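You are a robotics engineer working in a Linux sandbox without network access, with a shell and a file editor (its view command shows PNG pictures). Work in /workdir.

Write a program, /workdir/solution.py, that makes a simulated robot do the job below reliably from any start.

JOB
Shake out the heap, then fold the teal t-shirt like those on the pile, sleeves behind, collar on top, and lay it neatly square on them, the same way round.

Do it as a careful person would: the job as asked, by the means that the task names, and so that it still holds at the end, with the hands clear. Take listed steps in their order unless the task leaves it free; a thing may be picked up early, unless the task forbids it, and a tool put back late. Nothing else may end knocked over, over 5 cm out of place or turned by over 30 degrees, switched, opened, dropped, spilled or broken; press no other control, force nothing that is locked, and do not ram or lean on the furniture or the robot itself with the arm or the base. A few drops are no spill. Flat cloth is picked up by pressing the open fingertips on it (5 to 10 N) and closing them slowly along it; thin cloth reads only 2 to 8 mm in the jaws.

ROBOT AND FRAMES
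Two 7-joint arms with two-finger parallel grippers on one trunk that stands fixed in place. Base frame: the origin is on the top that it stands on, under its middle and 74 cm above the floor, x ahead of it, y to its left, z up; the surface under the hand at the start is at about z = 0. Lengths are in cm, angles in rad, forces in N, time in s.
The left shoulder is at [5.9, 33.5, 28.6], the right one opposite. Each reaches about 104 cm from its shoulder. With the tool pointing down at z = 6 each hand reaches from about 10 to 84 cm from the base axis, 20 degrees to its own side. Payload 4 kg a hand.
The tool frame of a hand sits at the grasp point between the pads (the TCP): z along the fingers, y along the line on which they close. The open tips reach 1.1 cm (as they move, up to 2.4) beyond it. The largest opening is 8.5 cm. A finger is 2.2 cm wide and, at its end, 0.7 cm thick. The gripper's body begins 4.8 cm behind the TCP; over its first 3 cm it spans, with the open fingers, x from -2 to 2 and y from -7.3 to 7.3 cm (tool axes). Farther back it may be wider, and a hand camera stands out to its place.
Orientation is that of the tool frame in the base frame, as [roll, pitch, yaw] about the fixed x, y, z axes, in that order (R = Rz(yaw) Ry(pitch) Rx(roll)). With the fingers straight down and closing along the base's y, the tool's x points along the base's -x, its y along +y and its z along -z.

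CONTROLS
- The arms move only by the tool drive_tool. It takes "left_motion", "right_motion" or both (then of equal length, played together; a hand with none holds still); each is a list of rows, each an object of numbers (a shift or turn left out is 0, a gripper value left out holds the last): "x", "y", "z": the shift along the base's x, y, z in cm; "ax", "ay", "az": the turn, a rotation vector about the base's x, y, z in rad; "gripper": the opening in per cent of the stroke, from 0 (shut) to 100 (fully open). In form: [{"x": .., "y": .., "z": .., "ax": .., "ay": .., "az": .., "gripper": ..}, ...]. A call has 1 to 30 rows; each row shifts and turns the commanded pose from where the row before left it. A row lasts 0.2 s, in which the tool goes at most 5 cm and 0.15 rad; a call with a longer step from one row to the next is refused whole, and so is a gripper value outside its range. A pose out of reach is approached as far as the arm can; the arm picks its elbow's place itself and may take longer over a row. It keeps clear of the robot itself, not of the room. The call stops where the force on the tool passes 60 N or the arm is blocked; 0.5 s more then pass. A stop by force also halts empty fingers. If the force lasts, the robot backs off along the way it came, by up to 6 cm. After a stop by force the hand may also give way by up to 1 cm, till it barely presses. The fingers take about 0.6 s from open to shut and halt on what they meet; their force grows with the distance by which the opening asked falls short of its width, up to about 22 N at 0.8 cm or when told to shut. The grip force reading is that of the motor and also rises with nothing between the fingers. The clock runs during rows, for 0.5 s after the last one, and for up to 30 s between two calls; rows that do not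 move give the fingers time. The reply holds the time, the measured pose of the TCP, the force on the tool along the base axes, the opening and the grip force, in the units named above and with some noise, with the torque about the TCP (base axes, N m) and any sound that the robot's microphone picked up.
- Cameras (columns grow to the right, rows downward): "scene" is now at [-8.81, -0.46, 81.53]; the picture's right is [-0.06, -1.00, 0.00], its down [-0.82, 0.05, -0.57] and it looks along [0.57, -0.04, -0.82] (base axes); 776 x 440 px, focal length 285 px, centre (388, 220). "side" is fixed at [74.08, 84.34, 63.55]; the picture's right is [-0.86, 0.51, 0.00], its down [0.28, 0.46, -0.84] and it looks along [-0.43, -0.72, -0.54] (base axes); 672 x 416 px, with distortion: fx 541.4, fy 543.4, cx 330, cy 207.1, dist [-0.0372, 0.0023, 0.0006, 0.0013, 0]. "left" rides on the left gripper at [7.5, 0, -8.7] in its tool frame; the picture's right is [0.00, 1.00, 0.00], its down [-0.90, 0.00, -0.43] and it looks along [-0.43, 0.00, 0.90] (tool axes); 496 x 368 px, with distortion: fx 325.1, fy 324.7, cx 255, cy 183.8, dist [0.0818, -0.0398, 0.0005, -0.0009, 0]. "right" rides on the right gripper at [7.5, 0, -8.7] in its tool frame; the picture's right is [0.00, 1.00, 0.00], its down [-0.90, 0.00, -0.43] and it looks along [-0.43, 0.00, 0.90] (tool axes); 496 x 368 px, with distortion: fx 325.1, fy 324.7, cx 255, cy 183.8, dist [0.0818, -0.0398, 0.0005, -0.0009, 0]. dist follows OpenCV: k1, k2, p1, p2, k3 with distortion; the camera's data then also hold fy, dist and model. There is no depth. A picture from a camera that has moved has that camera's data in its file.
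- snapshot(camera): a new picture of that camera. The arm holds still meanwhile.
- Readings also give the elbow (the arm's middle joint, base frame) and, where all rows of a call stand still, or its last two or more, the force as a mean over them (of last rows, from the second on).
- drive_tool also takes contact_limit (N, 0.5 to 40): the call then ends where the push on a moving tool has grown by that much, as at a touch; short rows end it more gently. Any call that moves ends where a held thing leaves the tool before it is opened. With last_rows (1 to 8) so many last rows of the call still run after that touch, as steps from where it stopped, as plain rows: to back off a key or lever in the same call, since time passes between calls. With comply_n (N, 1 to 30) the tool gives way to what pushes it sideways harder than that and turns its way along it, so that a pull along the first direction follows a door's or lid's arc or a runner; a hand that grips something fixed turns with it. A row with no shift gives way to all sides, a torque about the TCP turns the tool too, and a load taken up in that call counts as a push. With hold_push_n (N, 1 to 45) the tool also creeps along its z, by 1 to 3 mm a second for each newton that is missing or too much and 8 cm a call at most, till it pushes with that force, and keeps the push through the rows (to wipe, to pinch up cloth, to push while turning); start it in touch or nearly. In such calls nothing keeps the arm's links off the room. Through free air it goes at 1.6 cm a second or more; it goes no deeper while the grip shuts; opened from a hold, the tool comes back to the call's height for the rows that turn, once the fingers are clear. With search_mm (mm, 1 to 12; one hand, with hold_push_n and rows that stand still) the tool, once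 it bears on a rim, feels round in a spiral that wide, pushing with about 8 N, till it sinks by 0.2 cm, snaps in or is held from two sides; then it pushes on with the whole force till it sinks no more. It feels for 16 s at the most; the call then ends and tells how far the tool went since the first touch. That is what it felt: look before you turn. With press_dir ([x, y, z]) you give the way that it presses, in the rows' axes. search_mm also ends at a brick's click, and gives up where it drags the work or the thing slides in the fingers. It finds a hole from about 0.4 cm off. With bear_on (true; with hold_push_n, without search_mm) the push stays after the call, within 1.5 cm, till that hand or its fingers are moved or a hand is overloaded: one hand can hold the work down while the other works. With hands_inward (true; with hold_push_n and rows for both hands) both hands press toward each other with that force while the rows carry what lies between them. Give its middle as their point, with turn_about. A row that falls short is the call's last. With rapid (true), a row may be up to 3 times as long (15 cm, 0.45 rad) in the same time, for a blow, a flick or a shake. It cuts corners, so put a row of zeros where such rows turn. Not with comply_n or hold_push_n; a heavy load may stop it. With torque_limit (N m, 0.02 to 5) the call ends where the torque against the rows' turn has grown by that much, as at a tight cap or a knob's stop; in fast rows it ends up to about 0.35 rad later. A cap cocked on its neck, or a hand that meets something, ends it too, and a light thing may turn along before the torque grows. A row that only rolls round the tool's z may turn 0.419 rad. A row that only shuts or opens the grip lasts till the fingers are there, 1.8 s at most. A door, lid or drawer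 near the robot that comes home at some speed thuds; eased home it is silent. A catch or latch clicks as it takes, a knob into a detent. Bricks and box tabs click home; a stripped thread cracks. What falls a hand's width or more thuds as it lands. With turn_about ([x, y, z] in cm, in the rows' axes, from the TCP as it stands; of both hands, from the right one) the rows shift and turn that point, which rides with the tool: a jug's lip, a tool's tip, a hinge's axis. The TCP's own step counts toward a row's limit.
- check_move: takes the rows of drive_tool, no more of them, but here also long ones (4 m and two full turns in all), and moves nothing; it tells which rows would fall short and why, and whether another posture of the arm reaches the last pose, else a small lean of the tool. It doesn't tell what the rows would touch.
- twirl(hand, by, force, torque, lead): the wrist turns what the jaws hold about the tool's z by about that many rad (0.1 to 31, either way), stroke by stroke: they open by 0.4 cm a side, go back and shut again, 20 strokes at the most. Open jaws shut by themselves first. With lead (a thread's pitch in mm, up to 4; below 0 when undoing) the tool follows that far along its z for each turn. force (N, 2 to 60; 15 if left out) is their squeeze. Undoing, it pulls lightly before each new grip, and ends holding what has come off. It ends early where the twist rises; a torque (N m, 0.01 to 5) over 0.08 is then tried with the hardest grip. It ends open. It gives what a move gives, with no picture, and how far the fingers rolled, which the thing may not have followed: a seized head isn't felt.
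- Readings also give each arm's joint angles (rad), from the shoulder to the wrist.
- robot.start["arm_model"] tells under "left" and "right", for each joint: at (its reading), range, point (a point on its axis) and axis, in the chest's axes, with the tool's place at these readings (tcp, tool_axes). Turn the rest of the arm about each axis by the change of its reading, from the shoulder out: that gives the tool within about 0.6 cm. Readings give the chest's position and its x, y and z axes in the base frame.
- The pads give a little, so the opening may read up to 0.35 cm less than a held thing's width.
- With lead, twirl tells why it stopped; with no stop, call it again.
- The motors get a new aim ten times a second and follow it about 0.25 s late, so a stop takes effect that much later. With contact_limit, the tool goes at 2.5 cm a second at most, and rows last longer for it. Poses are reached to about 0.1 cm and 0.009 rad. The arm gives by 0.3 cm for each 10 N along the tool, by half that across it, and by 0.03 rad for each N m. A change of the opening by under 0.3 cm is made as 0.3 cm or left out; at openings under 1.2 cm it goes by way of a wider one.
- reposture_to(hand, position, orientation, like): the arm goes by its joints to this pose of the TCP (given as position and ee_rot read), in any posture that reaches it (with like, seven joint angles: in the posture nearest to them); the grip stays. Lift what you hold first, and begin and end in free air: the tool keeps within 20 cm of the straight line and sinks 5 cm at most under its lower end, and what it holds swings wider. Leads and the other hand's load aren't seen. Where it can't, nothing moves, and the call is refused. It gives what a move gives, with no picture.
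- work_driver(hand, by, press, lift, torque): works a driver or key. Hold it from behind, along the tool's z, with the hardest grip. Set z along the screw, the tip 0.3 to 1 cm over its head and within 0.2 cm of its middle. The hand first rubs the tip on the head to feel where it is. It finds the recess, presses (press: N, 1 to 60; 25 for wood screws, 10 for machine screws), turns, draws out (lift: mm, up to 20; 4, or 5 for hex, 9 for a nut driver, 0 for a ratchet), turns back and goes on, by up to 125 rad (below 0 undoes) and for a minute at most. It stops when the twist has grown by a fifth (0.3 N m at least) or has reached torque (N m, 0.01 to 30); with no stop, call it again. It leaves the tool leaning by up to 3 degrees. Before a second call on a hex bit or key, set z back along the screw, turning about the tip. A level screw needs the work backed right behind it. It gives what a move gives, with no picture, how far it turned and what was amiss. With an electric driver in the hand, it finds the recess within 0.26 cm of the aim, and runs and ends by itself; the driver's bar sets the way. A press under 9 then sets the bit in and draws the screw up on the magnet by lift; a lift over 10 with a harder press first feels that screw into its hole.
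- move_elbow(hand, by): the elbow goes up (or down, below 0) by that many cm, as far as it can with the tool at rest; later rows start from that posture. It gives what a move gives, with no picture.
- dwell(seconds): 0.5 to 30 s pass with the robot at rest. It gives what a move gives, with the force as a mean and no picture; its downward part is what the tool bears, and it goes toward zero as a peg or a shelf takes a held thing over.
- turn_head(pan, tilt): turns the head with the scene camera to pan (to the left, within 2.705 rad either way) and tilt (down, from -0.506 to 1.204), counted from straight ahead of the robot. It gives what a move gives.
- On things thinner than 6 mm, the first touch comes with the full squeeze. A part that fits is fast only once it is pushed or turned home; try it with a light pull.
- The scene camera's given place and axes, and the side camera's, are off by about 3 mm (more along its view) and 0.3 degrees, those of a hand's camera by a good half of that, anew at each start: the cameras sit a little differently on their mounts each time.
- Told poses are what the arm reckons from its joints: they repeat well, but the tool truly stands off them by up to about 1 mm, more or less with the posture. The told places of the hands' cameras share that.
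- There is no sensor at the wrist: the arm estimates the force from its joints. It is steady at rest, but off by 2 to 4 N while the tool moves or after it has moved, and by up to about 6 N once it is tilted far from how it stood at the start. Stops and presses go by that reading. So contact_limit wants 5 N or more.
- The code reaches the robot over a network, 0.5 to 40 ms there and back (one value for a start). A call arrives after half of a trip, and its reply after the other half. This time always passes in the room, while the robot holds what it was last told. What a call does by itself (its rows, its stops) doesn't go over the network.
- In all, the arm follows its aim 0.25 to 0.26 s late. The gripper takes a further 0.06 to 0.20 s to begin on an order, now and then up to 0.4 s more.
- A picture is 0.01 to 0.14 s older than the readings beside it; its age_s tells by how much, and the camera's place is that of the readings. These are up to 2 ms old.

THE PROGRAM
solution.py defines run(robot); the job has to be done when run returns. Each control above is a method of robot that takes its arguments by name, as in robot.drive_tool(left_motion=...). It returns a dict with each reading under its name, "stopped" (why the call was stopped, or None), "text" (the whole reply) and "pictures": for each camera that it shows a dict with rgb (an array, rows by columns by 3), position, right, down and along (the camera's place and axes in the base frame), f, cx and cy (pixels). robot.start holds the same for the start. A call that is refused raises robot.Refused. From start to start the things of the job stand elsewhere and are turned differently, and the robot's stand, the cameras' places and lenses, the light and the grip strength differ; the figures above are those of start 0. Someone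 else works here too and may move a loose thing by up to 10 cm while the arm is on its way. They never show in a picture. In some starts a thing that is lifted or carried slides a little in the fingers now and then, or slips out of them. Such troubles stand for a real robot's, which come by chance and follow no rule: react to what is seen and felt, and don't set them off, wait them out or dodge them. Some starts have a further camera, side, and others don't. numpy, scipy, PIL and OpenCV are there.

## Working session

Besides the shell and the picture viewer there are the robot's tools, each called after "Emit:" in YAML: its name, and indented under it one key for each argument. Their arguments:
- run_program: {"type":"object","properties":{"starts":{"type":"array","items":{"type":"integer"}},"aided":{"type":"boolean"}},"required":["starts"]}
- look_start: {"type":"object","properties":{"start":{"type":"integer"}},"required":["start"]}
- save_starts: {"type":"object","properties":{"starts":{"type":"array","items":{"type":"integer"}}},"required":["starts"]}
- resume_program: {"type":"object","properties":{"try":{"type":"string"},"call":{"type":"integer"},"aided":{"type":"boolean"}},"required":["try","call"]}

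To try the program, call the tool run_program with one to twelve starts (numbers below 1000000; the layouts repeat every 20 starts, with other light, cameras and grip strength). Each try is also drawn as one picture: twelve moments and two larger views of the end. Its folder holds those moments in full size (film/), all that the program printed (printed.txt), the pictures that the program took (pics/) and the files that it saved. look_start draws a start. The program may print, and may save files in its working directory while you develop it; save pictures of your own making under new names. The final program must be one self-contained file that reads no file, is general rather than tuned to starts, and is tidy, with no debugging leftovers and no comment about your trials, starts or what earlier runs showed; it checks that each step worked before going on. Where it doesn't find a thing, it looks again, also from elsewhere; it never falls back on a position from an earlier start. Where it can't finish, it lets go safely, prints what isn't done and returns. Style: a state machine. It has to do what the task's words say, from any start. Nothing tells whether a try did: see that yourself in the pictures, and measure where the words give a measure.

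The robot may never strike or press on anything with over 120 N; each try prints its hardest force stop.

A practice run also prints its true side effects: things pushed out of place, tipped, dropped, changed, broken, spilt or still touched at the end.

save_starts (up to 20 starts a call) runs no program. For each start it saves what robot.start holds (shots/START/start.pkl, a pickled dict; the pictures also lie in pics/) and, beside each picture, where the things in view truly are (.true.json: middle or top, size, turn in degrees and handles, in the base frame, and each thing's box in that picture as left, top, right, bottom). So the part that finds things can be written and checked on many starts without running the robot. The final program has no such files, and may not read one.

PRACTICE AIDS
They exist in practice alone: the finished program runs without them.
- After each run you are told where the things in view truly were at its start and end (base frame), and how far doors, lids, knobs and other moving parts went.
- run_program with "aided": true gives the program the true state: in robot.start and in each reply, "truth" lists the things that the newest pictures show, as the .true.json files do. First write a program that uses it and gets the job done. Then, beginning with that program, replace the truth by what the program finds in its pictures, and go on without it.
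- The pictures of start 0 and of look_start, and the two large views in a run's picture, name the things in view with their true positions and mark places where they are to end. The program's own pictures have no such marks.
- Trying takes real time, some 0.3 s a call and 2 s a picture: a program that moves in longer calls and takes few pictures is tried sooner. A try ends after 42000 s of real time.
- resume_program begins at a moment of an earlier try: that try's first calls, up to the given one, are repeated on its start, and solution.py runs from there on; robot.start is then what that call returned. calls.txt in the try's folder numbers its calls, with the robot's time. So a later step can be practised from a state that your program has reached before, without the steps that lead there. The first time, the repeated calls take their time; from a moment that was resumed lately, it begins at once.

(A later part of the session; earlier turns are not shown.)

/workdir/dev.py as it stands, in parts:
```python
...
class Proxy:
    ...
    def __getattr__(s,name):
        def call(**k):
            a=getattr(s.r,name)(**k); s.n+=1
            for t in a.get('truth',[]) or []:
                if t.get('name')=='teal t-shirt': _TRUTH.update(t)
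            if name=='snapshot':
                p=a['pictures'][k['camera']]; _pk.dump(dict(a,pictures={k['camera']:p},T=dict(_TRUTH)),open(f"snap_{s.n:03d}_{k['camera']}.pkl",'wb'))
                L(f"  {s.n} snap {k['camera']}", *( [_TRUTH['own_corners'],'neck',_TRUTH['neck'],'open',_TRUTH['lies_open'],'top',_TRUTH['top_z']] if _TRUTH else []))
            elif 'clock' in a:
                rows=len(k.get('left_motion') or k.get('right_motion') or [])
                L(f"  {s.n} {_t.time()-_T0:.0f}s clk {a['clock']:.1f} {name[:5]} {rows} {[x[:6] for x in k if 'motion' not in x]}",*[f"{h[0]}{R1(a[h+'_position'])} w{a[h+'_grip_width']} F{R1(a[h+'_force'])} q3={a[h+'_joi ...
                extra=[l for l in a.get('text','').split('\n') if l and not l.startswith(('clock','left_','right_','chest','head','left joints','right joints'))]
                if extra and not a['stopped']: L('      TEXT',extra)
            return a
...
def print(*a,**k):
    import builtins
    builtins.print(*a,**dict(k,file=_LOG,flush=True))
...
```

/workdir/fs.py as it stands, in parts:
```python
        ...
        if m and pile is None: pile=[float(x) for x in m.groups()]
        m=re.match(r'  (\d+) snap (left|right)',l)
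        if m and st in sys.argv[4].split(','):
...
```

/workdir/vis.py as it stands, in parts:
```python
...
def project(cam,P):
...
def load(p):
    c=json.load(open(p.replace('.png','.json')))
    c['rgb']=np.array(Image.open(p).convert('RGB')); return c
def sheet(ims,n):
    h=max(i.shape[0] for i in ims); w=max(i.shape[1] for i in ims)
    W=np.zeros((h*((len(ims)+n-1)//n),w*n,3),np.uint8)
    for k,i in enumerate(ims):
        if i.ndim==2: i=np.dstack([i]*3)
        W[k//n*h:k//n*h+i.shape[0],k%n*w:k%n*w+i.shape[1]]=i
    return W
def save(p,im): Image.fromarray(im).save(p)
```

Emit:
run_program:
  starts: [2,3,4,6,8,13,14,15,16,17,18,19]
  aided: true

```text
start 2: the program ran to its end; ended at 337 s after 196 calls; force stops 0; side effects: none; picture: runs/015_start2/film.png
truly, at the start (base frame, cm): teal t-shirt middle [35.9, 5.6, 3.5], its own corners (two of the hem, then the upper outer ends) [[30.0, 0.2, 0.2], [34.0, 6.9, 0.1], [44.1, -0.2, 0.1], [26.5, 6.5, 0.4]], the middle of its top edge [46.1, 8.3, 0.2], 17% lying open; folded teal t-shirt middle [29.0, 41.2, 3.9], turned -122.0 degrees; folded teal t-shirt middle [29.9, 40.8, 1.8], turned -124.0 degrees; shirt board middle [28.5, 41.1, 0.4], turned -123.0 degrees
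truly, at the end (base frame, cm): teal t-shirt middle [45.0, 6.1, 1.5], its own corners (two of the hem, then the upper outer ends) [[62.9, 24.0, 1.1], [48.0, 6.3, 4.5], [29.1, -3.5, 0.8], [49.7, -0.4, 0.5]], the middle of its top edge [36.8, -4.7, 0.2], 35% lying open; folded teal t-shirt middle [28.9, 41.2, 3.9], turned -122.0 degrees; folded teal t-shirt middle [29.9, 40.8, 1.8], turned -124.0 degrees; shirt board middle [28.5, 41.1, 0.4], turned -123.0 degrees

start 3: the program ran to its end; ended at 429 s after 253 calls; force stops 0; side effects: none; picture: runs/015_start3/film.png
truly, at the start (base frame, cm): teal t-shirt middle [34.5, 4.4, 3.7], its own corners (two of the hem, then the upper outer ends) [[28.8, 8.3, 0.2], [34.1, 7.3, 0.2], [43.0, -2.7, 0.1], [29.0, 0.9, 0.5]], the middle of its top edge [36.6, 1.5, 5.7], 17% lying open; folded teal t-shirt middle [29.0, 39.8, 3.9], turned -142.0 degrees; folded teal t-shirt middle [28.7, 38.7, 1.8], turned -143.0 degrees; shirt board middle [28.5, 39.9, 0.4], turned -142.0 degrees
truly, at the end (base frame, cm): teal t-shirt middle [53.2, 13.9, 1.8], its own corners (two of the hem, then the upper outer ends) [[46.0, 0.0, 0.2], [42.4, 5.3, 0.2], [57.5, 18.7, 1.6], [55.8, 2.3, 1.1]], the middle of its top edge [57.2, 13.6, 2.5], 27% lying open; folded teal t-shirt middle [28.8, 40.3, 3.9], turned -142.0 degrees; folded teal t-shirt middle [28.6, 38.8, 1.8], turned -143.0 degrees; shirt board middle [28.5, 39.9, 0.4], turned -142.0 degrees

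start 4: the program ran to its end; ended at 301 s after 167 calls; force stops 0; side effects: none; picture: runs/015_start4/film.png
truly, at the start (base frame, cm): teal t-shirt middle [37.6, 4.1, 3.7], its own corners (two of the hem, then the upper outer ends) [[43.3, 0.2, 0.2], [38.0, 1.2, 0.2], [29.2, 11.2, 0.1], [43.1, 7.6, 0.5]], the middle of its top edge [35.5, 7.1, 5.7], 16% lying open; folded teal t-shirt middle [31.2, 39.4, 3.9], turned -123.0 degrees; folded teal t-shirt middle [32.1, 38.9, 1.8], turned -124.0 degrees; shirt board middle [30.7, 39.3, 0.4], turned -124.0 degrees
truly, at the end (base frame, cm): teal t-shirt middle [52.4, 14.2, 1.8], its own corners (two of the hem, then the upper outer ends) [[45.7, -0.3, 0.2], [40.8, 4.4, 0.2], [60.3, 21.9, 0.9], [50.7, 5.2, 2.5]], the middle of its top edge [60.6, 13.2, 0.6], 28% lying open; folded teal t-shirt middle [31.1, 39.4, 3.9], turned -123.0 degrees; folded teal t-shirt middle [32.1, 38.9, 1.8], turned -124.0 degrees; shirt board middle [30.7, 39.3, 0.4], turned -124.0 degrees

start 6: the program ran to its end; ended at 248 s after 161 calls; force stops 0; side effects: none; picture: runs/015_start6/film.png
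truly, at the start (base frame, cm): teal t-shirt middle [17.1, -15.0, 3.5], its own corners (two of the hem, then the upper outer ends) [[22.4, -21.0, 0.2], [15.8, -16.9, 0.1], [22.8, -6.8, 0.1], [16.2, -24.4, 0.4]], the middle of its top edge [14.3, -4.8, 0.2], 17% lying open; folded teal t-shirt middle [51.5, -11.0, 3.9], turned 154.0 degrees; folded teal t-shirt middle [51.0, -11.9, 1.8], turned 152.0 degrees; shirt board middle [51.3, -10.5, 0.4], turned 153.0 degrees
truly, at the end (base frame, cm): teal t-shirt middle [34.3, -30.6, 2.4], its own corners (two of the hem, then the upper outer ends) [[36.1, -28.7, 5.3], [35.3, -14.4, 1.6], [37.5, -15.8, 1.0], [24.5, -23.6, 0.8]], the middle of its top edge [36.4, -39.1, 0.2], 23% lying open; folded teal t-shirt middle [51.5, -11.0, 3.9], turned 154.0 degrees; folded teal t-shirt middle [51.0, -11.9, 1.8], turned 152.0 degrees

start 8: the program ran to its end; ended at 317 s after 191 calls; force stops 0; side effects: none; picture: runs/015_start8/film.png
truly, at the start (base frame, cm): teal t-shirt middle [36.2, 2.9, 3.5], its own corners (two of the hem, then the upper outer ends) [[42.2, 8.3, 0.2], [38.1, 1.6, 0.1], [28.0, 8.7, 0.1], [45.6, 2.1, 0.4]], the middle of its top edge [26.0, 0.2, 0.2], 17% lying open; folded teal t-shirt middle [27.7, 41.4, 3.9], turned -126.0 degrees; folded teal t-shirt middle [28.7, 40.9, 1.8], turned -127.0 degrees; shirt board middle [27.2, 41.3, 0.4], turned -126.0 degrees
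truly, at the end (base frame, cm): teal t-shirt middle [26.9, 42.1, 6.1], its own corners (two of the hem, then the upper outer ends) [[42.2, 40.8, 5.8], [32.3, 29.8, 5.8], [25.6, 39.3, 6.1], [34.2, 44.8, 5.9]], the middle of its top edge [36.5, 35.5, 5.5], 28% lying open; folded teal t-shirt middle [27.7, 41.4, 3.9], turned -126.0 degrees; folded teal t-shirt middle [28.7, 40.9, 1.8], turned -127.0 degrees; shirt board middle [27.2, 41.3, 0.4], turned -126.0 degrees

start 13: the program ran to its end; ended at 344 s after 206 calls; force stops 0; side effects: none; picture: runs/015_start13/film.png
truly, at the start (base frame, cm): teal t-shirt middle [37.6, 4.1, 3.7], its own corners (two of the hem, then the upper outer ends) [[43.3, 0.2, 0.2], [38.0, 1.2, 0.2], [29.2, 11.2, 0.1], [43.1, 7.6, 0.5]], the middle of its top edge [35.5, 7.0, 5.7], 16% lying open; folded teal t-shirt middle [35.4, 36.3, 3.9], turned -144.0 degrees; folded teal t-shirt middle [34.9, 35.0, 1.8], turned -146.0 degrees; shirt board middle [34.9, 36.4, 0.4], turned -145.0 degrees
truly, at the end (base frame, cm): teal t-shirt middle [39.7, -8.0, 0.7], its own corners (two of the hem, then the upper outer ends) [[36.0, 21.9, 1.6], [12.1, -0.4, 0.7], [34.0, -24.7, 2.4], [57.7, -11.6, 0.4]], the middle of its top edge [45.4, -15.6, 0.9], 73% lying open; folded teal t-shirt middle [35.4, 36.3, 3.9], turned -144.0 degrees; folded teal t-shirt middle [34.9, 35.0, 1.8], turned -146.0 degrees; shirt board middle [34.9, 36.4, 0.4], turned -145.0 degrees

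start 14: the program ran to its end; ended at 306 s after 190 calls; force stops 0; side effects: none; picture: runs/015_start14/film.png
truly, at the start (base frame, cm): teal t-shirt middle [35.9, 5.6, 3.5], its own corners (two of the hem, then the upper outer ends) [[30.0, 0.2, 0.2], [34.0, 6.9, 0.1], [44.1, -0.2, 0.1], [26.5, 6.5, 0.4]], the middle of its top edge [46.1, 8.3, 0.2], 17% lying open; folded teal t-shirt middle [31.4, 40.4, 3.9], turned -138.0 degrees; folded teal t-shirt middle [31.4, 39.4, 1.8], turned -139.0 degrees; shirt board middle [31.0, 40.4, 0.4], turned -138.0 degrees
truly, at the end (base frame, cm): teal t-shirt middle [31.1, 40.4, 6.1], its own corners (two of the hem, then the upper outer ends) [[43.4, 35.0, 6.1], [30.4, 26.2, 4.8], [32.1, 37.8, 5.4], [34.6, 41.4, 6.5]], the middle of its top edge [40.0, 30.9, 5.7], 29% lying open; folded teal t-shirt middle [31.4, 40.4, 3.9], turned -138.0 degrees; folded teal t-shirt middle [31.4, 39.5, 1.8], turned -139.0 degrees; shirt board middle [31.0, 40.4, 0.4], turned -138.0 degrees

start 15: the program ran to its end; ended at 211 s after 129 calls; force stops 0; side effects: none; picture: runs/015_start15/film.png
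truly, at the start (base frame, cm): teal t-shirt middle [37.6, 4.1, 3.7], its own corners (two of the hem, then the upper outer ends) [[43.3, 0.2, 0.2], [38.0, 1.2, 0.2], [29.2, 11.2, 0.1], [43.1, 7.6, 0.5]], the middle of its top edge [35.5, 7.1, 5.7], 16% lying open; folded teal t-shirt middle [29.8, 41.3, 3.9], turned -142.0 degrees; folded teal t-shirt middle [29.5, 40.1, 1.8], turned -144.0 degrees; shirt board middle [29.4, 41.3, 0.4], turned -143.0 degrees
truly, at the end (base frame, cm): teal t-shirt middle [29.4, 41.8, 6.1], its own corners (two of the hem, then the upper outer ends) [[40.9, 35.6, 6.0], [30.4, 28.7, 6.0], [32.5, 41.5, 5.4], [38.4, 41.9, 6.4]], the middle of its top edge [37.2, 32.1, 5.3], 29% lying open; folded teal t-shirt middle [29.8, 41.3, 3.9], turned -142.0 degrees; folded teal t-shirt middle [29.4, 40.1, 1.8], turned -144.0 degrees; shirt board middle [29.4, 41.3, 0.4], turned -143.0 degrees

start 16: the program ran to its end; ended at 297 s after 179 calls; force stops 0; side effects: none; picture: runs/015_start16/film.png
truly, at the start (base frame, cm): teal t-shirt middle [35.9, 5.6, 3.5], its own corners (two of the hem, then the upper outer ends) [[30.0, 0.2, 0.2], [34.0, 6.9, 0.1], [44.1, -0.2, 0.1], [26.5, 6.5, 0.4]], the middle of its top edge [46.1, 8.3, 0.2], 17% lying open; folded teal t-shirt middle [33.3, 36.3, 3.9], turned -126.0 degrees; folded teal t-shirt middle [34.2, 35.8, 1.8], turned -127.0 degrees; shirt board middle [32.8, 36.2, 0.4], turned -127.0 degrees
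truly, at the end (base frame, cm): teal t-shirt middle [56.2, 21.0, 2.0], its own corners (two of the hem, then the upper outer ends) [[47.0, 2.6, 0.4], [44.2, 5.7, 1.0], [60.8, 26.5, 2.1], [59.4, 12.9, 0.1]], the middle of its top edge [67.7, 26.7, -0.3], 27% lying open; folded teal t-shirt middle [33.2, 36.4, 3.9], turned -126.0 degrees; folded teal t-shirt middle [34.1, 35.9, 1.8], turned -127.0 degrees; shirt board middle [32.8, 36.3, 0.4], turned -127.0 degrees

start 17: the program ran to its end; ended at 342 s after 218 calls; force stops 0; side effects: none; picture: runs/015_start17/film.png
truly, at the start (base frame, cm): teal t-shirt middle [37.6, 4.1, 3.7], its own corners (two of the hem, then the upper outer ends) [[43.3, 0.2, 0.2], [38.0, 1.2, 0.2], [29.2, 11.2, 0.1], [43.1, 7.6, 0.5]], the middle of its top edge [35.5, 7.1, 5.7], 16% lying open; folded teal t-shirt middle [27.1, 42.9, 3.9], turned -136.0 degrees; folded teal t-shirt middle [27.2, 42.1, 1.8], turned -137.0 degrees; shirt board middle [26.6, 42.9, 0.4], turned -136.0 degrees
truly, at the end (base frame, cm): teal t-shirt middle [37.5, 11.4, 1.5], its own corners (two of the hem, then the upper outer ends) [[12.5, 12.9, 1.8], [30.5, 5.7, 1.3], [58.0, 14.7, 0.5], [41.1, 15.2, 0.8]], the middle of its top edge [51.8, 9.0, 0.3], 35% lying open; folded teal t-shirt middle [27.1, 42.9, 3.9], turned -136.0 degrees; folded teal t-shirt middle [27.2, 42.1, 1.8], turned -137.0 degrees; shirt board middle [26.6, 42.9, 0.4], turned -136.0 degrees

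start 18: the program ran to its end; ended at 348 s after 207 calls; force stops 0; side effects: none; picture: runs/015_start18/film.png
truly, at the start (base frame, cm): teal t-shirt middle [34.5, 4.4, 3.7], its own corners (two of the hem, then the upper outer ends) [[28.8, 8.3, 0.2], [34.1, 7.3, 0.2], [43.0, -2.7, 0.1], [29.0, 0.9, 0.5]], the middle of its top edge [36.6, 1.5, 5.7], 17% lying open; folded teal t-shirt middle [29.1, 40.5, 3.9], turned -134.0 degrees; folded teal t-shirt middle [29.4, 39.8, 1.8], turned -135.0 degrees; shirt board middle [28.6, 40.5, 0.4], turned -134.0 degrees
truly, at the end (base frame, cm): teal t-shirt middle [39.9, 6.6, 0.6], its own corners (two of the hem, then the upper outer ends) [[67.6, 7.1, 0.2], [46.9, -20.4, 1.2], [13.9, -6.2, 1.9], [50.7, 30.2, 1.3]], the middle of its top edge [37.0, 7.9, 0.7], 71% lying open; folded teal t-shirt middle [29.1, 40.5, 3.9], turned -134.0 degrees; folded teal t-shirt middle [29.4, 39.8, 1.8], turned -135.0 degrees; shirt board middle [28.6, 40.5, 0.4], turned -134.0 degrees

start 19: the program ran to its end; ended at 307 s after 181 calls; force stops 0; side effects: none; picture: runs/015_start19/film.png
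truly, at the start (base frame, cm): teal t-shirt middle [35.9, 5.6, 3.5], its own corners (two of the hem, then the upper outer ends) [[30.0, 0.2, 0.2], [34.0, 6.9, 0.1], [44.1, -0.2, 0.1], [26.5, 6.5, 0.4]], the middle of its top edge [46.1, 8.3, 0.2], 17% lying open; folded teal t-shirt middle [29.8, 38.7, 3.9], turned -127.0 degrees; folded teal t-shirt middle [30.7, 38.2, 1.8], turned -128.0 degrees; shirt board middle [29.3, 38.6, 0.4], turned -128.0 degrees
truly, at the end (base frame, cm): teal t-shirt middle [36.0, 0.8, 0.5], its own corners (two of the hem, then the upper outer ends) [[50.4, 24.5, 0.2], [65.8, -4.5, 1.1], [35.3, -26.7, 0.8], [22.5, 14.3, 0.6]], the middle of its top edge [16.6, -5.9, 0.2], 85% lying open; folded teal t-shirt middle [29.8, 38.7, 3.9], turned -127.0 degrees; folded teal t-shirt middle [30.7, 38.2, 1.8], turned -128.0 degrees; shirt board middle [29.3, 38.6, 0.4], turned -128.0 degrees
```

```bash
cd /workdir; cat > hs.py <<'E'
import sys,glob,re
for d in sorted(glob.glob(f'runs/{sys.argv[1]}_start*'),key=lambda d:int(d.split('start')[1])):
    out=[]; clk=0
    for l in open(d+'/log.txt'):
        m=re.search(r' clk (\S+)',l)
        if m: clk=float(m[1])
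        if l.startswith('STATE'):
            n=l.split()[1]
            if n not in('inspect','survey','let_go'): out.append({'smooth':'H','spread':'S','shake':'sh','stretch':'str','fold_first_side':f'F1@{clk:.0f}','fold_second_side':'F2','fold_half':'F3','check_stack':f'CHECK@{clk:.0f}'}.get(n,n))
        elif re.match(r'[a-z_]+: ',l): out.append('!('+l.split(': ',1)[1].strip().replace('the ','').replace(' hand holds no cloth',' empty')[:40]+')')
        elif l.startswith(('Cloth','GIVEUP','Traceback','On the way')): out.append('['+l.strip()[:22]+']')
    print('s'+d.split('start')[1]+':',' '.join(out))
E
python hs.py 015; grep -h "misfit\|stacking" runs/015_start*/log.txt | cut -c1-330
```

```text
s2: sh sh str S H F1@194 F2 F3 stack CHECK@280 !(shirt does not lie square on pile) take_back sh [GIVEUP real time]
s3: sh sh str sh sh str S H H F1@304 F2 F3 stack CHECK@397 !(an arm fell short of its goal) take_back [GIVEUP real time]
s4: sh str H !(an arm fell short of its goal) !(an arm fell short of its goal) H F1@153 F2 F3 stack CHECK@255 !(shirt does not lie square on pile) take_back [GIVEUP real time]
s6: sh sh sh sh !(an arm fell short of its goal) !(an arm fell short of its goal) sh sh !(an arm fell short of its goal) sh sh [GIVEUP real time]
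s8: sh sh str S S H F1@221 F2 F3 stack CHECK@306
s13: sh sh sh sh sh str !(left empty) str !(left empty) str S !(right empty) H [GIVEUP real time]
s14: sh sh str S S H F1@200 F2 F3 stack CHECK@286
s15: sh str H F1@115 F2 F3 stack CHECK@202
s16: sh sh str S H F1@174 F2 F3 stack CHECK@264 !(shirt does not lie square on pile) take_back [GIVEUP real time]
s17: sh str H F1@111 F2 F3 stack CHECK@196 !(shirt does not lie square on pile) take_back sh sh str S !(left empty) [GIVEUP real time]
s18: sh sh str sh str S H !(an arm fell short of its goal) !(an arm fell short of its goal) sh sh str [GIVEUP real time]
s19: sh sh str S !(left empty) str S !(right empty) str S [GIVEUP real time]
  stacking 1.2 fold [21.7, 22.2] end 19.0 fill 98.4 size [21.7, 22.9]
  misfit 2.2 edges [[1.7, -0.5], [0.6, 1.7], [0.4, 0.5], [-0.7, 0.7]] emblem [2.2, -0.1] T {'centre': [31.1, 40.4, 6.1], 'corners': [[33.0, 54.5, 7.2], [16.1, 42.4, 6.8], [29.0, 25.4, 4.6], [46.8, 37.7, 5.5]], 'top_z': 8.4}
  stacking 1.2 fold [22.3, 22.2] end 19.2 fill 99.0 size [21.4, 23.2]
  misfit 1.6 edges [[1.2, -0.3], [0.0, 1.6], [1.3, 0.4], [0.2, 1.0]] emblem [1.6, -0.6] T {'centre': [29.4, 41.8, 6.1], 'corners': [[31.4, 55.8, 6.1], [14.5, 44.1, 6.9], [26.4, 26.7, 5.3], [44.8, 39.6, 5.7]], 'top_z': 8.2}
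  stacking 1.2 fold [20.7, 20.7] end 19.3 fill 97.5 size [20.7, 23.2]
  misfit 3.4 edges [[0.0, -0.3], [1.1, -0.1], [1.3, 0.5], [-0.2, 0.7]] emblem [3.4, -2.0] T {'centre': [33.2, 36.1, 6.2], 'corners': [[47.1, 38.4, 5.4], [30.1, 50.8, 7.4], [19.0, 33.7, 6.0], [37.8, 20.7, 6.2]], 'top_z': 8.5}
  stacking 1.2 fold [21.1, 20.8] end 19.2 fill 98.3 size [22.0, 22.8]
  misfit 4.1 edges [[0.0, 1.5], [0.0, 1.1], [1.1, 1.1], [1.1, 1.5]] emblem [4.1, -1.3] T {'centre': [27.0, 42.7, 6.0], 'corners': [[41.6, 42.6, 5.7], [26.4, 57.6, 7.6], [11.8, 43.0, 6.5], [27.5, 26.9, 4.1]], 'top_z': 8.4}
  stacking 1.2 fold [21.4, 21.0] end 19.2 fill 99.7 size [20.6, 23.1]
  misfit 3.0 edges [[1.3, -0.2], [0.9, 0.7], [0.2, 0.3], [-0.1, 0.2]] emblem [3.0, -0.8] T {'centre': [28.7, 41.2, 6.2], 'corners': [[44.5, 42.3, 5.4], [25.7, 55.5, 6.7], [13.9, 39.1, 6.8], [31.8, 26.4, 6.2]], 'top_z': 8.3}
  stacking 1.2 fold [21.0, 20.7] end 19.4 fill 99.5 size [20.0, 23.1]
  stacking 1.2 fold [20.7, 20.8] end 19.3 fill 99.8 size [21.8, 23.2]
  misfit 3.1 edges [[1.2, 0.7], [-0.1, 0.5], [-0.3, 0.4], [1.4, 0.2]] emblem [3.1, 0.2] T {'centre': [31.5, 39.6, 6.2], 'corners': [[47.2, 40.0, 5.6], [28.5, 54.1, 6.3], [15.9, 36.6, 6.5], [35.1, 24.8, 6.4]], 'top_z': 8.1}
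  stacking 1.2 fold [21.9, 22.2] end 19.8 fill 99.6 size [20.6, 24.2]
  misfit 1.5 edges [[0.9, -0.0], [-0.4, 1.4], [1.3, -0.1], [-0.1, 1.5]] emblem [0.6, -0.7] T {'centre': [26.9, 42.1, 6.1], 'corners': [[43.1, 44.8, 4.6], [24.4, 55.6, 6.6], [12.0, 40.3, 6.7], [28.4, 26.6, 4.3]], 'top_z': 8.0}
```

```bash
cd /workdir && cat > cs.py <<'E'
import sys,glob,pickle,re
from vis import *
# cs.py batch starts scale ncols [pile]: first check_stack picture (and the bare pile) in pile axes, with true corners
rows=[]; sc=float(sys.argv[3])
ds=sorted(glob.glob(f'runs/{sys.argv[1]}_start*'),key=lambda d:int(d.split('start')[1]))
for d in ds:
    i=d.split('start')[1]
    if sys.argv[2]!='all' and i not in sys.argv[2].split(','): continue
    st=None; pile=None; pics=[]; k=0
    for l in open(d+'/log.txt'):
        if l.startswith('STATE'): st=l.split()[1]; k=0
        m=re.match(r'  pile \[(\S+), (\S+)\] collar (\S+) \[(\S+), (\S+)\] top (\S+)',l)
        if m and pile is None: pile=[float(x) for x in m.groups()]
        m=re.match(r'  (\d+) snap (left|right)',l)
        if m and (st=='check_stack' or st=='survey' and len(sys.argv)>5):
            k+=1
            if k==1: pics.append((st,m[1],m[2]))
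    if not any(p[0]=='check_stack' for p in pics): continue
    for st,n,h in pics:
        a=pickle.load(open(f'{d}/snap_{int(n):03d}_{h}.pkl','rb')); c=a['pictures'][h]; T=a['T']
        mid=np.array(pile[:2]); ang=np.radians(pile[2]); z=6.6 if st=='check_stack' else 4.4; R=17
        S=int(56*sc); V,U=np.meshgrid(np.linspace(R,-R,S),np.linspace(R,-R,S),indexing='ij'); e=np.array([np.cos(ang),np.sin(ang)]); f=np.array([-e[1],e[0]])
        P=mid+V[...,None]*e+U[...,None]*f; u,v=project(c,np.concatenate([P,np.full((S,S,1),z)],-1))
        im=cv2.remap(c['rgb'],u.astype(np.float32),v.astype(np.float32),cv2.INTER_CUBIC); im=np.clip(im*(140/max(np.median(im[S//4:3*S//4,S//4:3*S//4,1]),70)),0,255).astype(np.uint8)
        px=lambda p:(int((R-(np.array(p[:2])-mid)@f)/2/R*S),int((R-(np.array(p[:2])-mid)@e)/2/R*S))
        if st=='check_stack' and T:
            for j,p in enumerate(T['own_corners']+[T['neck']]): cv2.circle(im,px(p),3,[(255,0,0),(255,0,0),(255,0,255),(255,0,255),(255,255,0)][j],-1)
            for p in T.get('corners',[]): cv2.drawMarker(im,px(p),(0,0,0),cv2.MARKER_CROSS,10,2)
        for t in a.get('truth',[]):
            if t['name'].startswith('folded') and t['centre'][2]>3:
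                y=np.radians(t['yaw']); A=np.array([[np.cos(y),np.sin(y)],[-np.sin(y),np.cos(y)]])
                cv2.polylines(im,[np.array([px(q) for q in t['centre'][:2]+np.array([[1,1],[1,-1],[-1,-1],[-1,1]])*np.array(t['size'][:2])/2@A])],True,(255,255,255),1)
        cv2.putText(im,f"s{i} c{n}",(2,12),0,0.45,(255,255,0),1); rows.append(im)
save('v/a.png',sheet(rows,int(sys.argv[4]))); print(len(rows))
E
python cs.py 015 all 7 4
```

```text
8
```

View /workdir/v/a.png

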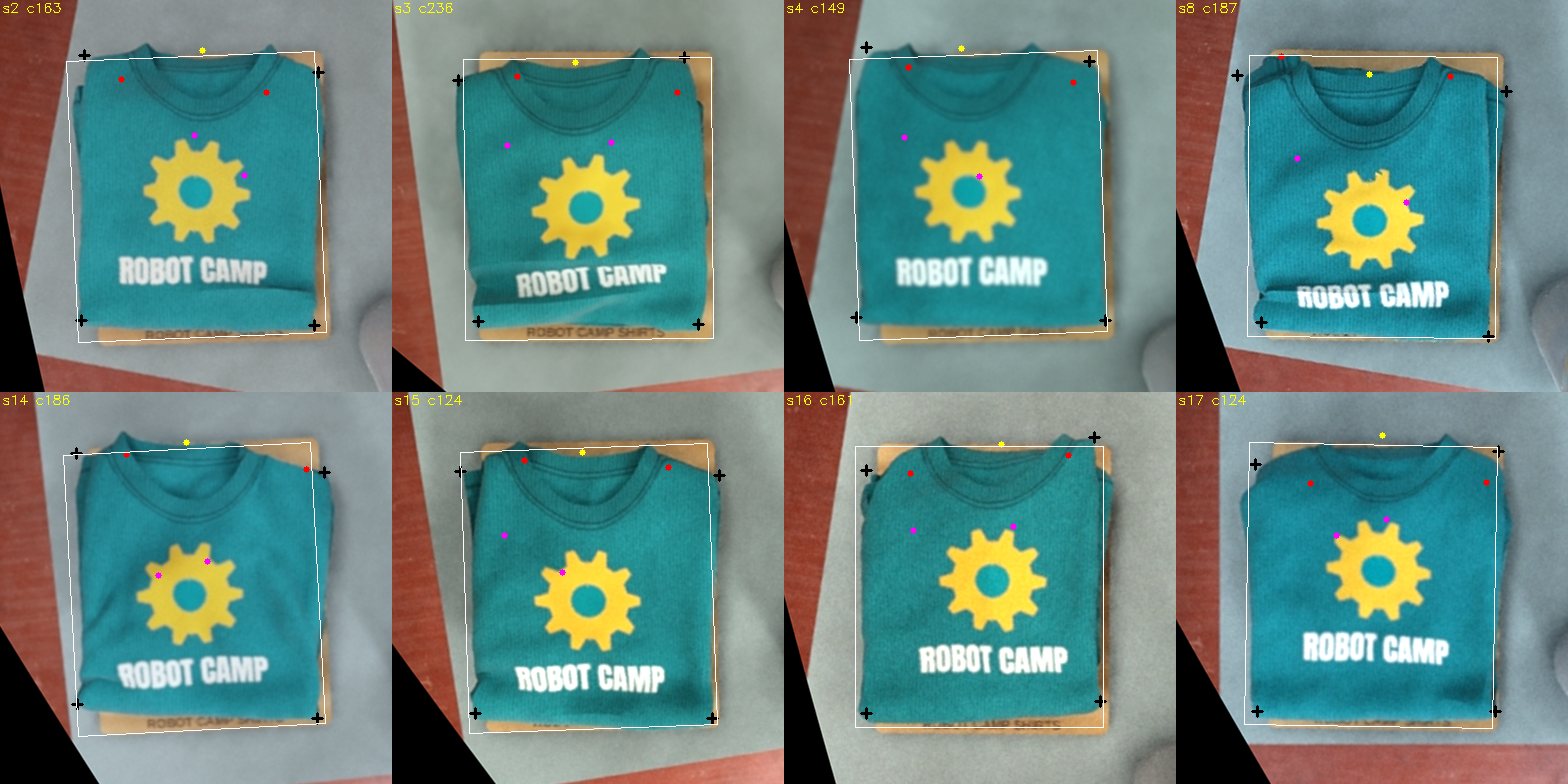

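```bash
cd /workdir && python cs.py 015 2,15,17 6 6 pile && python - <<'E'
import pickle,glob,re,numpy as np,os
# true corner errors vs top pile shirt
for d in sorted(glob.glob('runs/015_start*'),key=lambda d:int(d.split('start')[1])):
    st=None
    for l in open(d+'/log.txt'):
        if l.startswith('STATE'): st=l.split()[1]
        m=re.match(r'  (\d+) snap (left|right)',l)
        if m and st=='check_stack':
            a=pickle.load(open(f'{d}/snap_{int(m[1]):03d}_{m[2]}.pkl','rb')); T=a['T']
            t=[t for t in a['truth'] if t['name'].startswith('folded')]
            if t:
                t=t[0]; y=np.radians(t['yaw']); A=np.array([[np.cos(y),np.sin(y)],[-np.sin(y),np.cos(y)]])
                C=(np.array(T['corners'])[:,:2]-t['centre'][:2])@A.T; N=(np.array(T['neck'][:2])-t['centre'][:2])@A.T
                print(d[-7:],C.round(1).tolist(),'neck',N.round(1),'top',T['top_z'],T['lies_open'])
            break
E
```

```text
6
_start2 [[-9.2, 12.6], [-10.4, -10.3], [9.7, -11.6], [11.0, 10.3]] neck [ 1.  12.7] top 8.3 0.29
_start3 [[-9.6, -10.5], [9.5, -10.9], [8.4, 12.2], [-11.2, 10.4]] neck [-1.  11.8] top 8.9 0.27
_start4 [[-9.3, 13.2], [-10.9, -10.2], [10.6, -11.2], [10.1, 11.3]] neck [-1.  12.8] top 8.1 0.3
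_start8 [[-11.8, 10.5], [-9.5, -11.0], [10.1, -12.1], [11.6, 9.3]] neck [-0.4 10.6] top 8.0 0.28
start14 [[-10.6, -9.4], [10.0, -11.7], [11.8, 9.5], [-9.6, 12.3]] neck [-0.  12.8] top 8.4 0.29
start15 [[-10.2, -10.4], [10.3, -11.6], [11.7, 9.4], [-10.8, 10.6]] neck [-0.2 11.8] top 8.2 0.29
start16 [[-9.8, 10.1], [-9.8, -11.0], [10.5, -9.9], [10.0, 12.9]] neck [ 1.9 12.4] top 8.5 0.28
start17 [[-10.2, 10.3], [-9.7, -11.1], [10.9, -10.7], [10.8, 11.8]] neck [ 0.8 13. ] top 8.4 0.3
```

View /workdir/v/a.png

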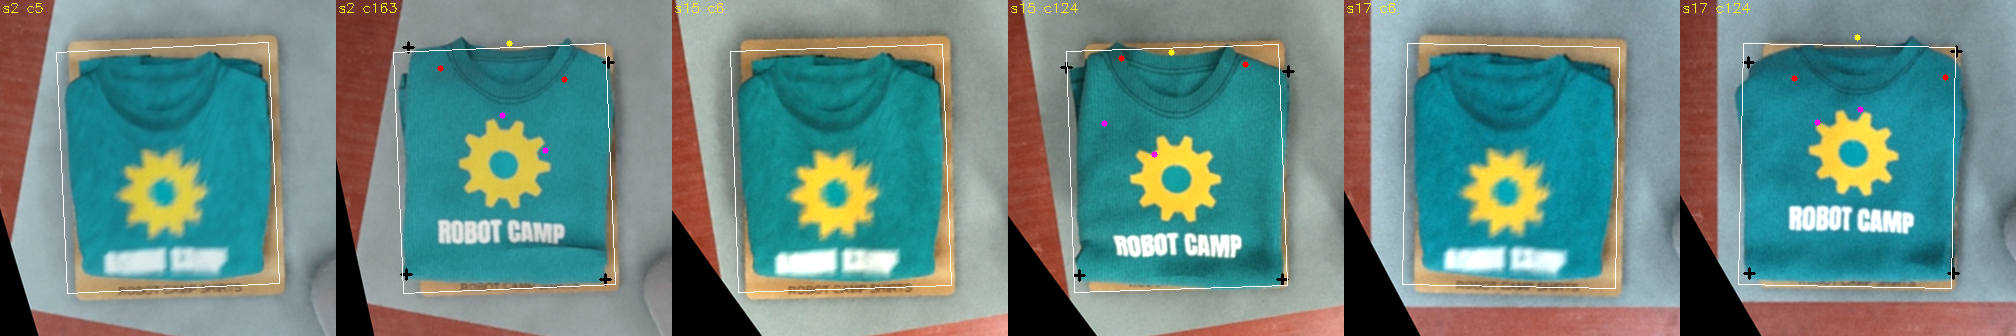

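```bash
cd /workdir; grep -H -B1 "TEXT" runs/015_start*/log.txt | grep -v '^--' | sed 's/runs.015_start//; s/.log.txt//; s/F\[[^]]*\]//g; s/out of reach, approached as far as the arm can//g' | cut -c1-260
```

```text
18-  136 6623s clk 237.5 drive 16 [] l[58.0, 6.1, 12.0] w0.32  q3=1.7 q7=-1.9 r[37.4, -15.9, 9.0] w0.32  q3=-0.1 q7=0.1 
18:      TEXT ['left hand : row 13 (row 13: joint 1 at its end (1 is at the shoulder); short by 4.6 cm and 0.0 rad)']
18-  137 6645s clk 238.2 drive 5 [] l[58.2, 6.0, 11.9] w0.32  q3=1.7 q7=-1.9 r[38.6, -17.2, 7.9] w0.32  q3=-0.1 q7=0.1 
18:      TEXT ['left hand : row 1 (row 1: joint 1 at its end (1 is at the shoulder); short by 2.7 cm and 0.017 rad)']
18-  146 6805s clk 243.4 drive 15 ['rapid'] l[58.2, 6.3, 15.5] w0.32  q3=1.7 q7=-1.8 r[42.0, -44.0, 30.4] w8.51  q3=0.2 q7=0.3 
18:      TEXT ['left hand : row 1 (row 1: joint 1 at its end (1 is at the shoulder); short by 4.9 cm and 0.0 rad)']
18-  147 6884s clk 246.3 drive 14 ['rapid'] l[40.0, -8.1, 59.6] w0.32  q3=1.6 q7=-0.3 r[42.0, -44.0, 30.4] w8.51  q3=0.2 q7=0.3 
18:      TEXT ['left hand : row 6 (row 6: joint 1 at its end (1 is at the shoulder); short by 0.9 cm and 0.035 rad)']
18-  148 6932s clk 248.3 drive 8 ['rapid'] l[36.5, -10.8, 63.4] w0.32  q3=1.6 q7=-0.1 r[42.0, -44.0, 30.4] w8.51  q3=0.2 q7=0.3 
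18:      TEXT ['left hand : row 4 (row 4: joint 1 at its end (1 is at the shoulder); short by 4.3 cm and 0.0 rad)']
18-  149 6962s clk 249.6 drive 4 ['rapid'] l[36.6, -10.9, 63.4] w0.32  q3=1.6 q7=-0.1 r[42.0, -44.0, 30.4] w8.51  q3=0.2 q7=0.3 
18:      TEXT ['left hand : row 2 (row 2: joint 1 at its end (1 is at the shoulder); short by 4.3 cm and 0.0 rad)']
18-  150 6980s clk 250.3 drive 2 ['rapid'] l[36.5, -11.0, 63.4] w0.32  q3=1.6 q7=-0.1 r[42.0, -44.0, 30.4] w8.51  q3=0.2 q7=0.3 
18:      TEXT ['left hand : row 1 (row 1: joint 1 at its end (1 is at the shoulder); short by 6.9 cm and 0.087 rad)']
3-  237 10574s clk 401.3 drive 2 ['rapid'] l[42.0, 44.0, 30.4] w8.51  q3=0.4 q7=0.4 r[39.5, 33.6, 38.8] w8.51  q3=-0.7 q7=0.4 
3:      TEXT ['right hand : row 2 (row 2: joint 4 at its end (1 is at the shoulder); short by 4.2 cm and 0.0 rad)']
4-  62 3799s clk 109.7 drive 16 [] l[40.9, 19.1, 5.9] w0.32  q3=-0.1 q7=0.4 r[59.8, -6.5, 7.6] w0.32  q3=1.6 q7=-2.0 
4:      TEXT ['right hand : row 14 (row 14: joint 1 at its end (1 is at the shoulder); short by 2.3 cm and 0.0 rad)']
4-  63 3825s clk 110.5 drive 3 [] l[42.2, 20.1, 5.0] w0.32  q3=-0.1 q7=0.4 r[59.9, -6.4, 7.6] w0.32  q3=1.6 q7=-2.0 
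4:      TEXT ['right hand : row 1 (row 1: joint 1 at its end (1 is at the shoulder); short by 2.6 cm and 0.0 rad)']
4-  65 3876s clk 113.2 drive 4 [] l[42.2, 20.2, 14.4] w8.53  q3=-0.1 q7=0.5 r[59.9, -6.6, 10.4] w8.53  q3=1.7 q7=-2.0 
4:      TEXT ['right hand : row 3 (row 3: joint 1 at its end (1 is at the shoulder); short by 4.0 cm and 0.0 rad)']
4-  66 3879s clk 114.1 drive 6 ['rapid'] l[42.2, 20.2, 18.4] w8.53  q3=-0.2 q7=0.5 r[60.0, -6.7, 12.8] w8.53  q3=1.7 q7=-2.0 
4:      TEXT ['right hand : row 1 (row 1: joint 1 at its end (1 is at the shoulder); short by 5.7 cm and 0.0 rad)']
6-  16 1033s clk 42.1 drive 20 ['rapid'] l[10.1, 26.8, 45.5] w0.29  q3=-0.6 q7=-0.3 r[41.9, -44.0, 30.4] w4.73  q3=-0.0 q7=0.3 
6:      TEXT ['left hand : row 8 (row 8: joint 6 at its end (1 is at the shoulder); short by 1.3 cm and 0.052 rad)']
6-  46 2383s clk 86.4 drive 20 ['rapid'] l[42.0, 44.0, 30.4] w4.73  q3=0.2 q7=0.3 r[19.5, 31.1, 18.6] w4.73  q3=-1.0 q7=2.4 
6:      TEXT ['right hand : row 16 (row 16: the arm would meet the other arm; short by 1.5 cm and 0.07 rad)']
6-  50 2661s clk 94.0 drive 19 ['rapid'] l[42.0, 43.9, 30.4] w4.73  q3=0.2 q7=0.3 r[19.2, 32.5, 14.7] w0.44  q3=-1.0 q7=2.5 
6:      TEXT ['right hand : row 2 (row 2: the arm would meet the other arm; short by 5.7 cm and 0.0 rad)']
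6-  68 3872s clk 121.5 drive 20 ['rapid'] l[12.9, 19.9, 45.6] w0.47  q3=-0.7 q7=-1.5 r[42.0, -44.0, 30.4] w4.68  q3=0.2 q7=0.3 
6:      TEXT ['left hand : row 8 (row 8: joint 6 at its end (1 is at the shoulder); short by 1.1 cm and 0.035 rad)']
6-  69 4040s clk 123.5 drive 11 ['rapid'] l[12.8, 20.2, 45.6] w0.47  q3=-0.8 q7=-1.4 r[42.0, -44.0, 30.4] w4.68  q3=0.2 q7=0.3 
6:      TEXT ['left hand : row 2 (row 2: joint 6 at its end (1 is at the shoulder); short by 7.5 cm and 0.279 rad)']
6-  70 4266s clk 126.0 drive 9 ['rapid'] l[12.8, 20.5, 45.7] w0.47  q3=-0.9 q7=-1.2 r[42.0, -44.0, 30.4] w4.68  q3=0.2 q7=0.3 
6:      TEXT ['left hand : row 1 (row 1: joint 6 at its end (1 is at the shoulder); short by 8.3 cm and 0.279 rad)']
6-  71 4342s clk 126.7 drive 8 ['rapid'] l[12.8, 20.7, 45.6] w0.47  q3=-0.9 q7=-1.2 r[42.0, -44.0, 30.4] w4.68  q3=0.2 q7=0.3 
6:      TEXT ['left hand : row 1 (row 1: joint 6 at its end (1 is at the shoulder); short by 7.4 cm and 0.279 rad)']
6-  72 4402s clk 127.5 drive 7 ['rapid'] l[12.8, 20.8, 45.7] w0.47  q3=-0.9 q7=-1.2 r[42.0, -44.0, 30.4] w4.68  q3=0.2 q7=0.3 
6:      TEXT ['left hand : row 1 (row 1: joint 6 at its end (1 is at the shoulder); short by 8.4 cm and 0.279 rad)']
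6-  73 4462s clk 128.2 drive 6 ['rapid'] l[12.7, 21.1, 45.8] w0.47  q3=-0.9 q7=-1.2 r[42.0, -44.0, 30.4] w4.68  q3=0.2 q7=0.3 
6:      TEXT ['left hand : row 1 (row 1: joint 6 at its end (1 is at the shoulder); short by 8.3 cm and 0.209 rad)']
6-  77 4685s clk 130.2 drive 13 ['rapid'] l[12.7, 21.2, 45.7] w0.47  q3=-0.9 q7=-1.2 r[42.0, -44.0, 30.4] w4.68  q3=0.2 q7=0.3 
6:      TEXT ['left hand : row 2 (row 2: joint 6 at its end (1 is at the shoulder); short by 8.3 cm and 0.279 rad)']
6-  78 4775s clk 131.2 drive 11 ['rapid'] l[12.7, 21.5, 45.8] w0.47  q3=-0.9 q7=-1.1 r[42.0, -44.0, 30.4] w4.68  q3=0.2 q7=0.3 
6:      TEXT ['left hand : row 2 (row 2: joint 6 at its end (1 is at the shoulder); short by 7.3 cm and 0.262 rad)']
6-  79 4832s clk 131.9 drive 9 ['rapid'] l[12.7, 21.6, 45.8] w0.47  q3=-0.9 q7=-1.1 r[42.0, -44.0, 30.4] w4.68  q3=0.2 q7=0.3 
6:      TEXT ['left hand : row 1 (row 1: joint 6 at its end (1 is at the shoulder); short by 8.2 cm and 0.279 rad)']
6-  80 4894s clk 132.7 drive 8 ['rapid'] l[12.6, 21.9, 45.7] w0.47  q3=-0.9 q7=-1.1 r[42.0, -44.0, 30.4] w4.68  q3=0.2 q7=0.3 
6:      TEXT ['left hand : row 1 (row 1: joint 6 at its end (1 is at the shoulder); short by 7.2 cm and 0.262 rad)']
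6-  81 4961s clk 133.4 drive 7 ['rapid'] l[12.6, 22.0, 45.8] w0.47  q3=-0.9 q7=-1.1 r[42.0, -44.0, 30.4] w4.68  q3=0.2 q7=0.3 
6:      TEXT ['left hand : row 1 (row 1: joint 6 at its end (1 is at the shoulder); short by 8.2 cm and 0.262 rad)']
6-  82 5029s clk 134.1 drive 6 ['rapid'] l[12.5, 22.3, 45.8] w0.47  q3=-0.9 q7=-1.1 r[42.0, -44.0, 30.4] w4.68  q3=0.2 q7=0.3 
6:      TEXT ['left hand : row 1 (row 1: joint 6 at its end (1 is at the shoulder); short by 8.1 cm and 0.209 rad)']
6-  108 6343s clk 175.0 drive 19 ['rapid'] l[12.2, 22.9, 45.6] w0.65  q3=-0.6 q7=-1.5 r[42.0, -44.1, 30.2] w4.73  q3=0.2 q7=0.3 
6:      TEXT ['left hand : row 8 (row 8: joint 6 at its end (1 is at the shoulder); short by 6.0 cm and 0.192 rad)']
6-  109 6424s clk 177.2 drive 11 ['rapid'] l[12.2, 23.3, 45.8] w0.65  q3=-0.8 q7=-1.3 r[42.0, -44.1, 30.2] w4.73  q3=0.2 q7=0.3 
6:      TEXT ['left hand : row 2 (row 2: joint 6 at its end (1 is at the shoulder); short by 6.8 cm and 0.244 rad)']
6-  110 6498s clk 179.2 drive 9 ['rapid'] l[12.1, 23.6, 45.8] w0.65  q3=-0.8 q7=-1.1 r[42.0, -44.1, 30.2] w4.73  q3=0.2 q7=0.3 
6:      TEXT ['left hand : row 1 (row 1: joint 6 at its end (1 is at the shoulder); short by 7.8 cm and 0.244 rad)']
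6-  111 6541s clk 180.3 drive 8 ['rapid'] l[12.1, 24.0, 45.8] w0.65  q3=-0.8 q7=-1.0 r[42.0, -44.1, 30.2] w4.73  q3=0.2 q7=0.3 
6:      TEXT ['left hand : row 1 (row 1: joint 6 at its end (1 is at the shoulder); short by 6.7 cm and 0.244 rad)']
6-  112 6570s clk 181.0 drive 7 ['rapid'] l[12.1, 24.2, 45.9] w0.65  q3=-0.8 q7=-1.0 r[42.0, -44.1, 30.2] w4.73  q3=0.2 q7=0.3 
6:      TEXT ['left hand : row 1 (row 1: joint 6 at its end (1 is at the shoulder); short by 7.7 cm and 0.244 rad)']
6-  113 6606s clk 182.0 drive 6 ['rapid'] l[12.0, 24.6, 46.0] w0.65  q3=-0.7 q7=-0.9 r[42.0, -44.1, 30.2] w4.73  q3=0.2 q7=0.3 
6:      TEXT ['left hand : row 1 (row 1: joint 6 at its end (1 is at the shoulder); short by 7.6 cm and 0.192 rad)']
6-  117 6687s clk 184.0 drive 13 ['rapid'] l[12.0, 24.8, 46.0] w0.65  q3=-0.7 q7=-0.9 r[42.0, -44.0, 30.4] w4.73  q3=0.2 q7=0.3 
6:      TEXT ['left hand : row 2 (row 2: joint 6 at its end (1 is at the shoulder); short by 7.5 cm and 0.244 rad)']
```

```bash
cd /workdir && python vs.py 015 13,19,18,3 shake,stretch,spread,smooth 9 0.66
```

```text
37
```

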